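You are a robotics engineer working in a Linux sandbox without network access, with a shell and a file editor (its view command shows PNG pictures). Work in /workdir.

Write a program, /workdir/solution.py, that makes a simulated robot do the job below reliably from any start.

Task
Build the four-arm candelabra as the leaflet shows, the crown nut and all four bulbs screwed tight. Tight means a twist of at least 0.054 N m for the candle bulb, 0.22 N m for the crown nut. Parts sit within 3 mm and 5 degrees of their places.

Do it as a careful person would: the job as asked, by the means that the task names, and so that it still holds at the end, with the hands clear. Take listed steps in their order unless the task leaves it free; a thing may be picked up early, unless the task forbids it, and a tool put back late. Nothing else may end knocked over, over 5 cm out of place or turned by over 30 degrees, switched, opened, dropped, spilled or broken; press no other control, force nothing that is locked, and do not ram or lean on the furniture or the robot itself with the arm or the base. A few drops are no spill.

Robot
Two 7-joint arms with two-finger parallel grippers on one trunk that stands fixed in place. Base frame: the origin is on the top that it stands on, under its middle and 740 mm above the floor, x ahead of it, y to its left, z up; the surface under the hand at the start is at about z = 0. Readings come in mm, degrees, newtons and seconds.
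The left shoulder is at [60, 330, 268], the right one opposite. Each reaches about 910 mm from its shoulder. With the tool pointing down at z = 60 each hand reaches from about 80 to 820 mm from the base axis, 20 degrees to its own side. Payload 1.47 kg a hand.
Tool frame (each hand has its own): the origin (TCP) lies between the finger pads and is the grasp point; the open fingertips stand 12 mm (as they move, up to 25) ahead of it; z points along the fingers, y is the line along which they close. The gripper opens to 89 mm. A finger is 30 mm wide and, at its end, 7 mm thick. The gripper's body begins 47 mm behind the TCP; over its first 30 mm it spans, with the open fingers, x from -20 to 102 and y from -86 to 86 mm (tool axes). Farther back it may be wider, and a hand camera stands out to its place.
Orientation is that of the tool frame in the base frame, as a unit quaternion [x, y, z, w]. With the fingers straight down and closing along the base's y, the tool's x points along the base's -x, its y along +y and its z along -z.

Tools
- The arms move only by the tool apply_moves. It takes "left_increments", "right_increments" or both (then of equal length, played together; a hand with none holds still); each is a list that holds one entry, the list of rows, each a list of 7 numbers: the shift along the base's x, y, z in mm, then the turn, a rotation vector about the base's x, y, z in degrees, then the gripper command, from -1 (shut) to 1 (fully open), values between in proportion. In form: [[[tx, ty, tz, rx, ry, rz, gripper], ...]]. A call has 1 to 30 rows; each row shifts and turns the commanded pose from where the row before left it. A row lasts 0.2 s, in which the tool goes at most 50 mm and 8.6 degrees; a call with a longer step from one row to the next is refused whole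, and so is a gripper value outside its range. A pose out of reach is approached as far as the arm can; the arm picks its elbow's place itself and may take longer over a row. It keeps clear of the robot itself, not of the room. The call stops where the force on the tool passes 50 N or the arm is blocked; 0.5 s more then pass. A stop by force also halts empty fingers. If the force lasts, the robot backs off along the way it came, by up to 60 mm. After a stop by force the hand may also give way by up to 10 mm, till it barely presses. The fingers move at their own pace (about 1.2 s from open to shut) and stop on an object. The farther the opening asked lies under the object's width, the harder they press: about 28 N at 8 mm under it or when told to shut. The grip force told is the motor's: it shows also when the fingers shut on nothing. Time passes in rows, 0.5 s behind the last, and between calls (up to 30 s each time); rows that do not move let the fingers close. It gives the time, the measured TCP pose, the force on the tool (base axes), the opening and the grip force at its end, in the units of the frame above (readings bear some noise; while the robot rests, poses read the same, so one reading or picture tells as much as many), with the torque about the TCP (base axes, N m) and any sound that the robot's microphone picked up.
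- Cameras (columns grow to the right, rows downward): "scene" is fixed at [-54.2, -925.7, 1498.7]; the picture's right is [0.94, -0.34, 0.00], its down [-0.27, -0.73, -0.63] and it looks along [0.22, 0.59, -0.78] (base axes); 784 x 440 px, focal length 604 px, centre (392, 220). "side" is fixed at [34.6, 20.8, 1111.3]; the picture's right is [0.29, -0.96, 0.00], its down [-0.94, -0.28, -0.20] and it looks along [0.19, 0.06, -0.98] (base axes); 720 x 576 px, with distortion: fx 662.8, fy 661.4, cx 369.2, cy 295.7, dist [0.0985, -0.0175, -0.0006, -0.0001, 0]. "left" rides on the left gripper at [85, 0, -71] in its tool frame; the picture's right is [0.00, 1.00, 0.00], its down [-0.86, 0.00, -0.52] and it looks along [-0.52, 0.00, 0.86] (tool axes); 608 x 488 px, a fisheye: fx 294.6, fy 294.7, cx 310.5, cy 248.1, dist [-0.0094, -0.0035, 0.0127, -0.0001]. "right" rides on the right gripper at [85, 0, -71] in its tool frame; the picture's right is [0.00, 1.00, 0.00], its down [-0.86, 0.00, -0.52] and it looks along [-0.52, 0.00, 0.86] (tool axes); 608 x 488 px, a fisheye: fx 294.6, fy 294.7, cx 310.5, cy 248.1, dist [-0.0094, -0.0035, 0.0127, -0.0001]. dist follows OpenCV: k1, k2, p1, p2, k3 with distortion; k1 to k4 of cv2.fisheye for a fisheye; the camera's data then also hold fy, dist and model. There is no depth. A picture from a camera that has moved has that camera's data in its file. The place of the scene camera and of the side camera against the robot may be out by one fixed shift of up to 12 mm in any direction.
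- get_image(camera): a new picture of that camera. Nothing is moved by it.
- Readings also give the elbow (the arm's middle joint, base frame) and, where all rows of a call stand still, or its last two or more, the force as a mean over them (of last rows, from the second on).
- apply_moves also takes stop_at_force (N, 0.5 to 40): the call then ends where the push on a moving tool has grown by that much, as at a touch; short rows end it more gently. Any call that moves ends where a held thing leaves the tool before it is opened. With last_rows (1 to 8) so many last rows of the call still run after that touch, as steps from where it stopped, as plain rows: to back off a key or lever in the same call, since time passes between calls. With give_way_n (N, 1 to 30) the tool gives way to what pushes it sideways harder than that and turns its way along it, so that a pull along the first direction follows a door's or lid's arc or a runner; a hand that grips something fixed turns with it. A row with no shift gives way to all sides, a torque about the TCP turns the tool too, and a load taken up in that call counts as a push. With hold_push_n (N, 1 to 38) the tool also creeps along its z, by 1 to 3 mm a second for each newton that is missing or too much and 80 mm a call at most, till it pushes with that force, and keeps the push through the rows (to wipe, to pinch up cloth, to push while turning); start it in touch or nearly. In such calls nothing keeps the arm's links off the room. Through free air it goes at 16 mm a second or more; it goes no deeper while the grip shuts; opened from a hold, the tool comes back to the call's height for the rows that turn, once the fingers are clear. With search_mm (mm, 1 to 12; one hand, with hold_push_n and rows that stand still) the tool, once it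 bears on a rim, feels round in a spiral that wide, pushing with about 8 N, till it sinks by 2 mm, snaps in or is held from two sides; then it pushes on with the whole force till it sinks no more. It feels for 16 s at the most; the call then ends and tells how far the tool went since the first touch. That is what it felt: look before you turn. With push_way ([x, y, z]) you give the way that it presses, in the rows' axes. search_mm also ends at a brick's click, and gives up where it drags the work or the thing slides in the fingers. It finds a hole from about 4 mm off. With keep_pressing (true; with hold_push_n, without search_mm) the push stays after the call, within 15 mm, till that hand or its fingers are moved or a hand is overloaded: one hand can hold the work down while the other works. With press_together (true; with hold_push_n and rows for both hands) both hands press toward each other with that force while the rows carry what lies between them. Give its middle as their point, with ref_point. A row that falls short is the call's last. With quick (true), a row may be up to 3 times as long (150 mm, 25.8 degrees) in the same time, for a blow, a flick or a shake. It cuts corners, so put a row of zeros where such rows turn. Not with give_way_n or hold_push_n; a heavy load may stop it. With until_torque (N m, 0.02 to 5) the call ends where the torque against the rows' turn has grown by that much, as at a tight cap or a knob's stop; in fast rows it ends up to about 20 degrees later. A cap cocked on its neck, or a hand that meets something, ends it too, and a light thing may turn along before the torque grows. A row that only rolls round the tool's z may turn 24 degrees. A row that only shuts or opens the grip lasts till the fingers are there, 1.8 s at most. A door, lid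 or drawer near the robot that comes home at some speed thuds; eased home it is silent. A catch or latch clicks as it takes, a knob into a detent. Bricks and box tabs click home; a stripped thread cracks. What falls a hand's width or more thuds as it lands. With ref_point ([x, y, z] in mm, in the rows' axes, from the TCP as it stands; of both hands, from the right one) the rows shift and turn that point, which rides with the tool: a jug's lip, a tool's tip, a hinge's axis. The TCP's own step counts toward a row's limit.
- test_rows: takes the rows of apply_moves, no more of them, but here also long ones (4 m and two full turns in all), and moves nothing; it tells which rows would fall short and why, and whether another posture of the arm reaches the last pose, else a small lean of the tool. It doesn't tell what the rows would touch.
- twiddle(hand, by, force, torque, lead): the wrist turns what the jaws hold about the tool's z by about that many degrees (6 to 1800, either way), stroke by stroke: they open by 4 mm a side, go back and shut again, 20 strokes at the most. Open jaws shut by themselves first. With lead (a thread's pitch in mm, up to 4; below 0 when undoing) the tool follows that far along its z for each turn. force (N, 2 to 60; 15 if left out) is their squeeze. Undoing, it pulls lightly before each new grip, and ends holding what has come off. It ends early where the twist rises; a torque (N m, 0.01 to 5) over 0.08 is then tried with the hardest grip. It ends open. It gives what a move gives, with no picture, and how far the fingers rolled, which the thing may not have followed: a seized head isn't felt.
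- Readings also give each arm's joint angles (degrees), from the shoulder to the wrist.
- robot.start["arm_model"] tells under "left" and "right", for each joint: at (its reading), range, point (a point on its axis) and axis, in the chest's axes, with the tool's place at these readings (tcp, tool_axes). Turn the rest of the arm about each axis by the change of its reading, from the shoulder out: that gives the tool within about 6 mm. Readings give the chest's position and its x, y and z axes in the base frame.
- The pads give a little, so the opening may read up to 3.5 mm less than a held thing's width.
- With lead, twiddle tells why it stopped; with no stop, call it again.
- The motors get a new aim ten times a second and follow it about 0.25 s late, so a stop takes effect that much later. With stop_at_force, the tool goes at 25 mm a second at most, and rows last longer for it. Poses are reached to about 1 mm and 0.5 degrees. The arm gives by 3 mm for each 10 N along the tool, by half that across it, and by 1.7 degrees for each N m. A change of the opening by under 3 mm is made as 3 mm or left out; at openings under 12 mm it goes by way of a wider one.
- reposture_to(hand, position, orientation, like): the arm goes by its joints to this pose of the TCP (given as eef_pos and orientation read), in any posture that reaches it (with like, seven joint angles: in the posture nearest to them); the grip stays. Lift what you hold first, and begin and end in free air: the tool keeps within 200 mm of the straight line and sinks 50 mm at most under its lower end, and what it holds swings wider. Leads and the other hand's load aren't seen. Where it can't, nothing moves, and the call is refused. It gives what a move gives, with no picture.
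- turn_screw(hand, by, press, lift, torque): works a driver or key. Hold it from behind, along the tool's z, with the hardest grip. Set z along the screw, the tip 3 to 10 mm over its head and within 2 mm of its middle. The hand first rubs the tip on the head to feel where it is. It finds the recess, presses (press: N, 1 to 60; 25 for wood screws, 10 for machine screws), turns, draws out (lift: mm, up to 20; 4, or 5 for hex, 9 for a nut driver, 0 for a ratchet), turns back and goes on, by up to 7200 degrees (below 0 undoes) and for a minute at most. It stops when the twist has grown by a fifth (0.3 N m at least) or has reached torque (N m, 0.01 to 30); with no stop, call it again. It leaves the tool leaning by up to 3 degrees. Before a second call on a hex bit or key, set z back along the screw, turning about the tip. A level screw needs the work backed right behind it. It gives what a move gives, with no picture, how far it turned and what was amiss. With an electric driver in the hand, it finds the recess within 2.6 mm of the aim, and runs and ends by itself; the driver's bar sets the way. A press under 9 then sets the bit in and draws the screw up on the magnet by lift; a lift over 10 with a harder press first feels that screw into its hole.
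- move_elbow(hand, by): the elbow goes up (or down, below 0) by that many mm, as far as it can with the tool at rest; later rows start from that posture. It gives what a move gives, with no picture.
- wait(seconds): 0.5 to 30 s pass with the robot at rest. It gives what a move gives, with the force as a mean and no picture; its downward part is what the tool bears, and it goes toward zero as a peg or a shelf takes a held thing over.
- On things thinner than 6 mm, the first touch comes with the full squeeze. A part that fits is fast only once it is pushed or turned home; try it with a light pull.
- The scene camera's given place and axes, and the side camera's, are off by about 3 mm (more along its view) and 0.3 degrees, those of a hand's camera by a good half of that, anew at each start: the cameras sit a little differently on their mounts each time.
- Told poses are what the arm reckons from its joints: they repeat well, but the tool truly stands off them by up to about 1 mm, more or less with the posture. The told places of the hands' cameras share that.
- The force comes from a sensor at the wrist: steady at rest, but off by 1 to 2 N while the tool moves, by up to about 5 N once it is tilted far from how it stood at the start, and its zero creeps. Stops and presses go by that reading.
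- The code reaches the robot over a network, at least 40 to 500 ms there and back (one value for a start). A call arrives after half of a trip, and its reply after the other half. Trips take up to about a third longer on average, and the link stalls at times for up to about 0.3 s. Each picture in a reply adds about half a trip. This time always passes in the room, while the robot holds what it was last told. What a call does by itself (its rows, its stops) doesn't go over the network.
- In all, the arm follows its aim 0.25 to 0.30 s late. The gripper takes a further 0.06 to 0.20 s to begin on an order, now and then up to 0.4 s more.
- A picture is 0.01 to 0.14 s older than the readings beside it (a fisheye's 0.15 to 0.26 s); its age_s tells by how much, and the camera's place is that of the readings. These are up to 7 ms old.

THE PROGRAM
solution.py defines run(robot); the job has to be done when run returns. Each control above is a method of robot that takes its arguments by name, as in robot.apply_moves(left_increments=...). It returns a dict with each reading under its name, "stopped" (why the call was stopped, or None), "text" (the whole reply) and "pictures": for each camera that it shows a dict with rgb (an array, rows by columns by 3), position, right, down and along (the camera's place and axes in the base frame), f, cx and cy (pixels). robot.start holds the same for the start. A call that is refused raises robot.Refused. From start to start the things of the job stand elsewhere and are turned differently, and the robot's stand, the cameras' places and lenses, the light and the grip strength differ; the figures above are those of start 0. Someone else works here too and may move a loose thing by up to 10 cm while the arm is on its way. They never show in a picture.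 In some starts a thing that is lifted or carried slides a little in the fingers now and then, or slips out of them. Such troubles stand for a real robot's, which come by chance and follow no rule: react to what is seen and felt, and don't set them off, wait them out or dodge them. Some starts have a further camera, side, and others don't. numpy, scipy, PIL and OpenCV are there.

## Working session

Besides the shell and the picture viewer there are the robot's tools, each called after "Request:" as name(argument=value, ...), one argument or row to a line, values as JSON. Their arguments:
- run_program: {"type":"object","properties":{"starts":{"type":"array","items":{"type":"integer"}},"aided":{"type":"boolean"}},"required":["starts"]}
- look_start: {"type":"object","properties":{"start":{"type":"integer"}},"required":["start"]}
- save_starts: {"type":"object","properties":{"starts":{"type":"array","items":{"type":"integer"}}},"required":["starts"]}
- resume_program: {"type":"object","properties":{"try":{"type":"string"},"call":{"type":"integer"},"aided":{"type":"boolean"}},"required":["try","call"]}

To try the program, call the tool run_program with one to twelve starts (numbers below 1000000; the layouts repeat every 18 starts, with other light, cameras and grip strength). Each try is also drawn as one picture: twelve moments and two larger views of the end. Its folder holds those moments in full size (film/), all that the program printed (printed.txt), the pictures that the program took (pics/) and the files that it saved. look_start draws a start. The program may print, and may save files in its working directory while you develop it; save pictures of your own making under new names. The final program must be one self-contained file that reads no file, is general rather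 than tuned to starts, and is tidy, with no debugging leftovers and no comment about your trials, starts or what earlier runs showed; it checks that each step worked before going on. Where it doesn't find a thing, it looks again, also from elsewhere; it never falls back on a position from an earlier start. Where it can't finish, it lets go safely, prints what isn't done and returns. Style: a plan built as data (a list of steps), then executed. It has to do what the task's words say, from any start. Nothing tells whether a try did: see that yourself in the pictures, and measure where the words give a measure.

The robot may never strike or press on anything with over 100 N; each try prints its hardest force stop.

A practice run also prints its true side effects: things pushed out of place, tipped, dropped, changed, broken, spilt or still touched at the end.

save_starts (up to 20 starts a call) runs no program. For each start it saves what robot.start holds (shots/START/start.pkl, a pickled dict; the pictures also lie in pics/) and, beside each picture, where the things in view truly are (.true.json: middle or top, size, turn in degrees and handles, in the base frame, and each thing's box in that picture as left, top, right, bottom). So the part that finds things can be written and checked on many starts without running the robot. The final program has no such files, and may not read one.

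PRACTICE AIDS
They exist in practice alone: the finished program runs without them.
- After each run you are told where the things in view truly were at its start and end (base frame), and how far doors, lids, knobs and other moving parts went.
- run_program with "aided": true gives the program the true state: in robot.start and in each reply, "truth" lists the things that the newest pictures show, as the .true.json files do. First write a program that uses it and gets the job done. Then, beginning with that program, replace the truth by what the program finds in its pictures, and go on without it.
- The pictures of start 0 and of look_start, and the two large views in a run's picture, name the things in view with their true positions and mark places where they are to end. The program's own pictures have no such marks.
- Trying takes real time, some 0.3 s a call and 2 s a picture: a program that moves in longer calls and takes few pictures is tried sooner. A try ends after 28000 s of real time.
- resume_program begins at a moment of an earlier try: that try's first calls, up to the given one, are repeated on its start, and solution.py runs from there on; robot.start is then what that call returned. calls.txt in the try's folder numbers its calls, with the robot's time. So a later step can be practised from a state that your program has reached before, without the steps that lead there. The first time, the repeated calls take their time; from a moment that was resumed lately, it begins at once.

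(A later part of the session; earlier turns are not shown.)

```bash
cd /workdir && awk '$2>430 && $2<980 && $4=="get_image"{printf "%s:%s ", $1,$2}' runs/057_start396930/calls.txt; echo; ls runs/057_start396930/pics | grep png | sort -n | awk -F_ '$1>420 && $1<760' | tr '\n' ' '; echo; python3 - <<'E'
import cv2,numpy as np
d='/workdir/runs/057_start713618/pics/'
F=['509_left','514_left','521_left','523_left','643_left','817_right','825_right','827_right']
ims=[]
for f in F:
    im=cv2.resize(cv2.imread(d+f+'.png')[150:410,180:440],(400,400),interpolation=cv2.INTER_CUBIC); cv2.putText(im,f,(5,20),0,.7,(0,255,0),2); ims.append(im)
cv2.imwrite('/workdir/v/nut57.png',np.vstack([np.hstack(ims[:4]),np.hstack(ims[4:])])); print('written')
E
```

```text
367:436.9 369:439.1 373:451.9 380:459.6 382:462.6 390:477.1 412:506.1 414:508.3 419:521.9 437:544.7 438:545.0 456:570.7 458:573.8 464:586.5 483:610.1 485:612.3 489:624.7 498:636.4 500:639.5 507:651.8 529:685.1 531:687.3 535:699.1 543:708.5 545:711.1 601:802.0 609:810.7 617:820.0 624:826.8 632:833.5 651:857.3 653:860.2 659:870.3 681:900.2 
422_left.png 425_left.png 433_left.png 456_right.png 458_right.png 464_right.png 483_left.png 484_right.png 503_right.png 505_right.png 511_right.png 531_left.png 533_left.png 537_left.png 547_left.png 549_left.png 556_left.png 579_right.png 581_right.png 585_right.png 594_right.png 596_right.png 654_left.png 662_left.png 670_left.png 678_left.png 686_left.png 705_right.png 707_right.png 714_right.png 736_left.png 750_left.png 
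written
```

View /workdir/v/nut57.png

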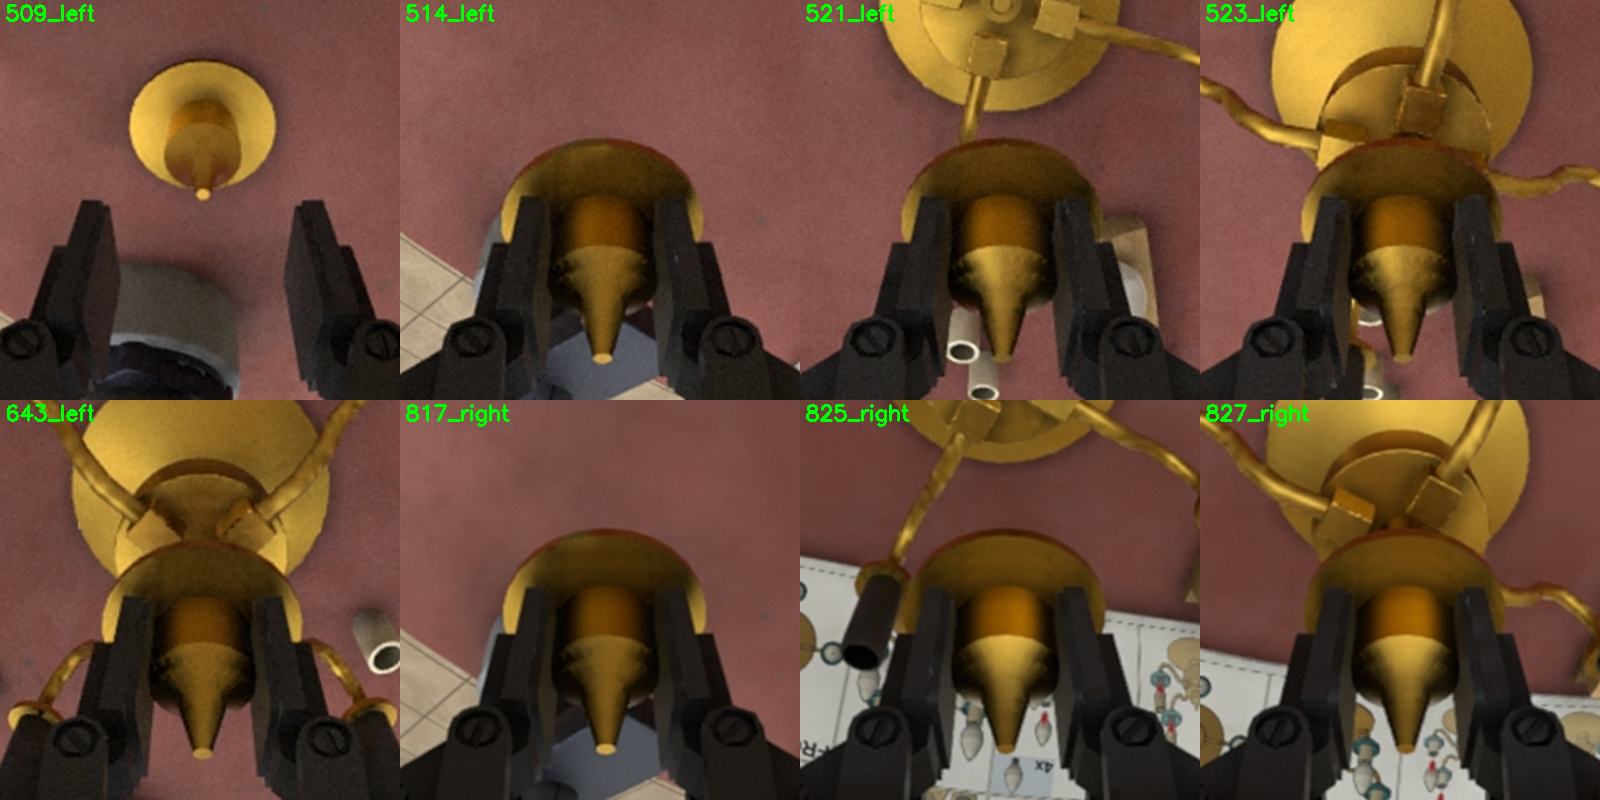

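```bash
cd /workdir && cmp solution.py dev/final_057.py && cmp solution.py runs/057_start768293/solution.py && echo "solution.py is the tested file"; python3 -m py_compile solution.py && echo compiles; grep -nE "open\(|imwrite|imread|pickle|np\.(save|load)|truth|#DEV|TODO" solution.py; grep -n "print(" solution.py; rm -rf __pycache__; cp -r src dev/src_bak_057; cat runs/057_*/printed.txt | sort | uniq -c
```

```text
solution.py is the tested file
compiles
1818:            print(f"{step.title}: {trouble}")
1829:            print("Not done:", "; ".join(step.title for step in PLAN[number:-1]))
1831:    print("The candelabra is built.")
     12 The candelabra is built.
      1 set in arm 1: the arm has moved between the fingers
      1 set in arm 3: the arm slipped out of the fingers
      1 set on drip cup 2: the fingers did not close on the part
      1 set on drip cup 3: the fingers did not close on the part
      1 set on sleeve 1: the fingers did not close on the part
      3 set on the crown nut: the crown nut did not go in
      1 set on the crown nut: the crown nut is not where it was
```

View /workdir/runs/057_start283263/film.png

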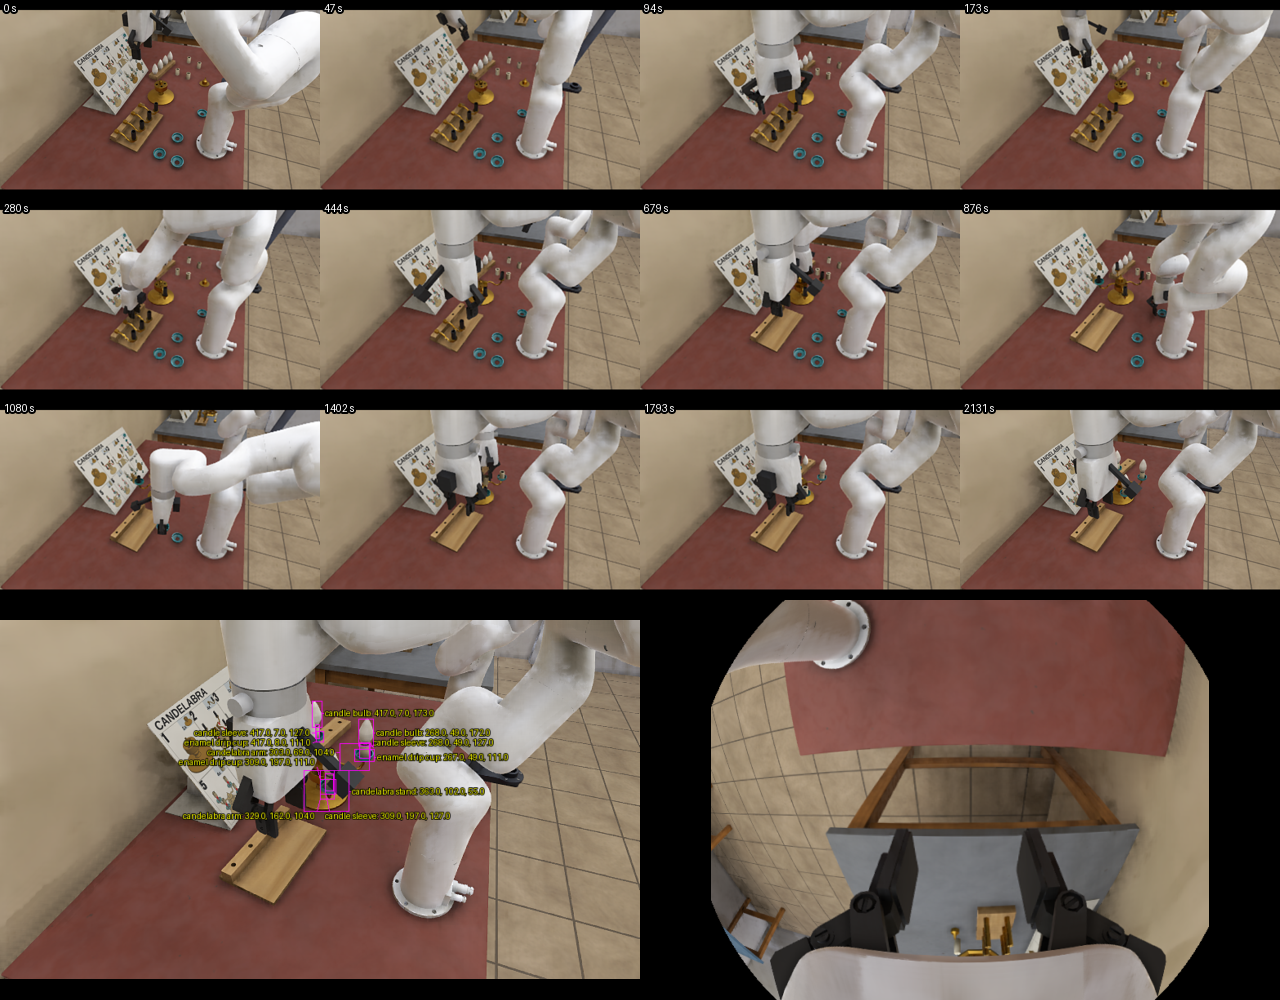

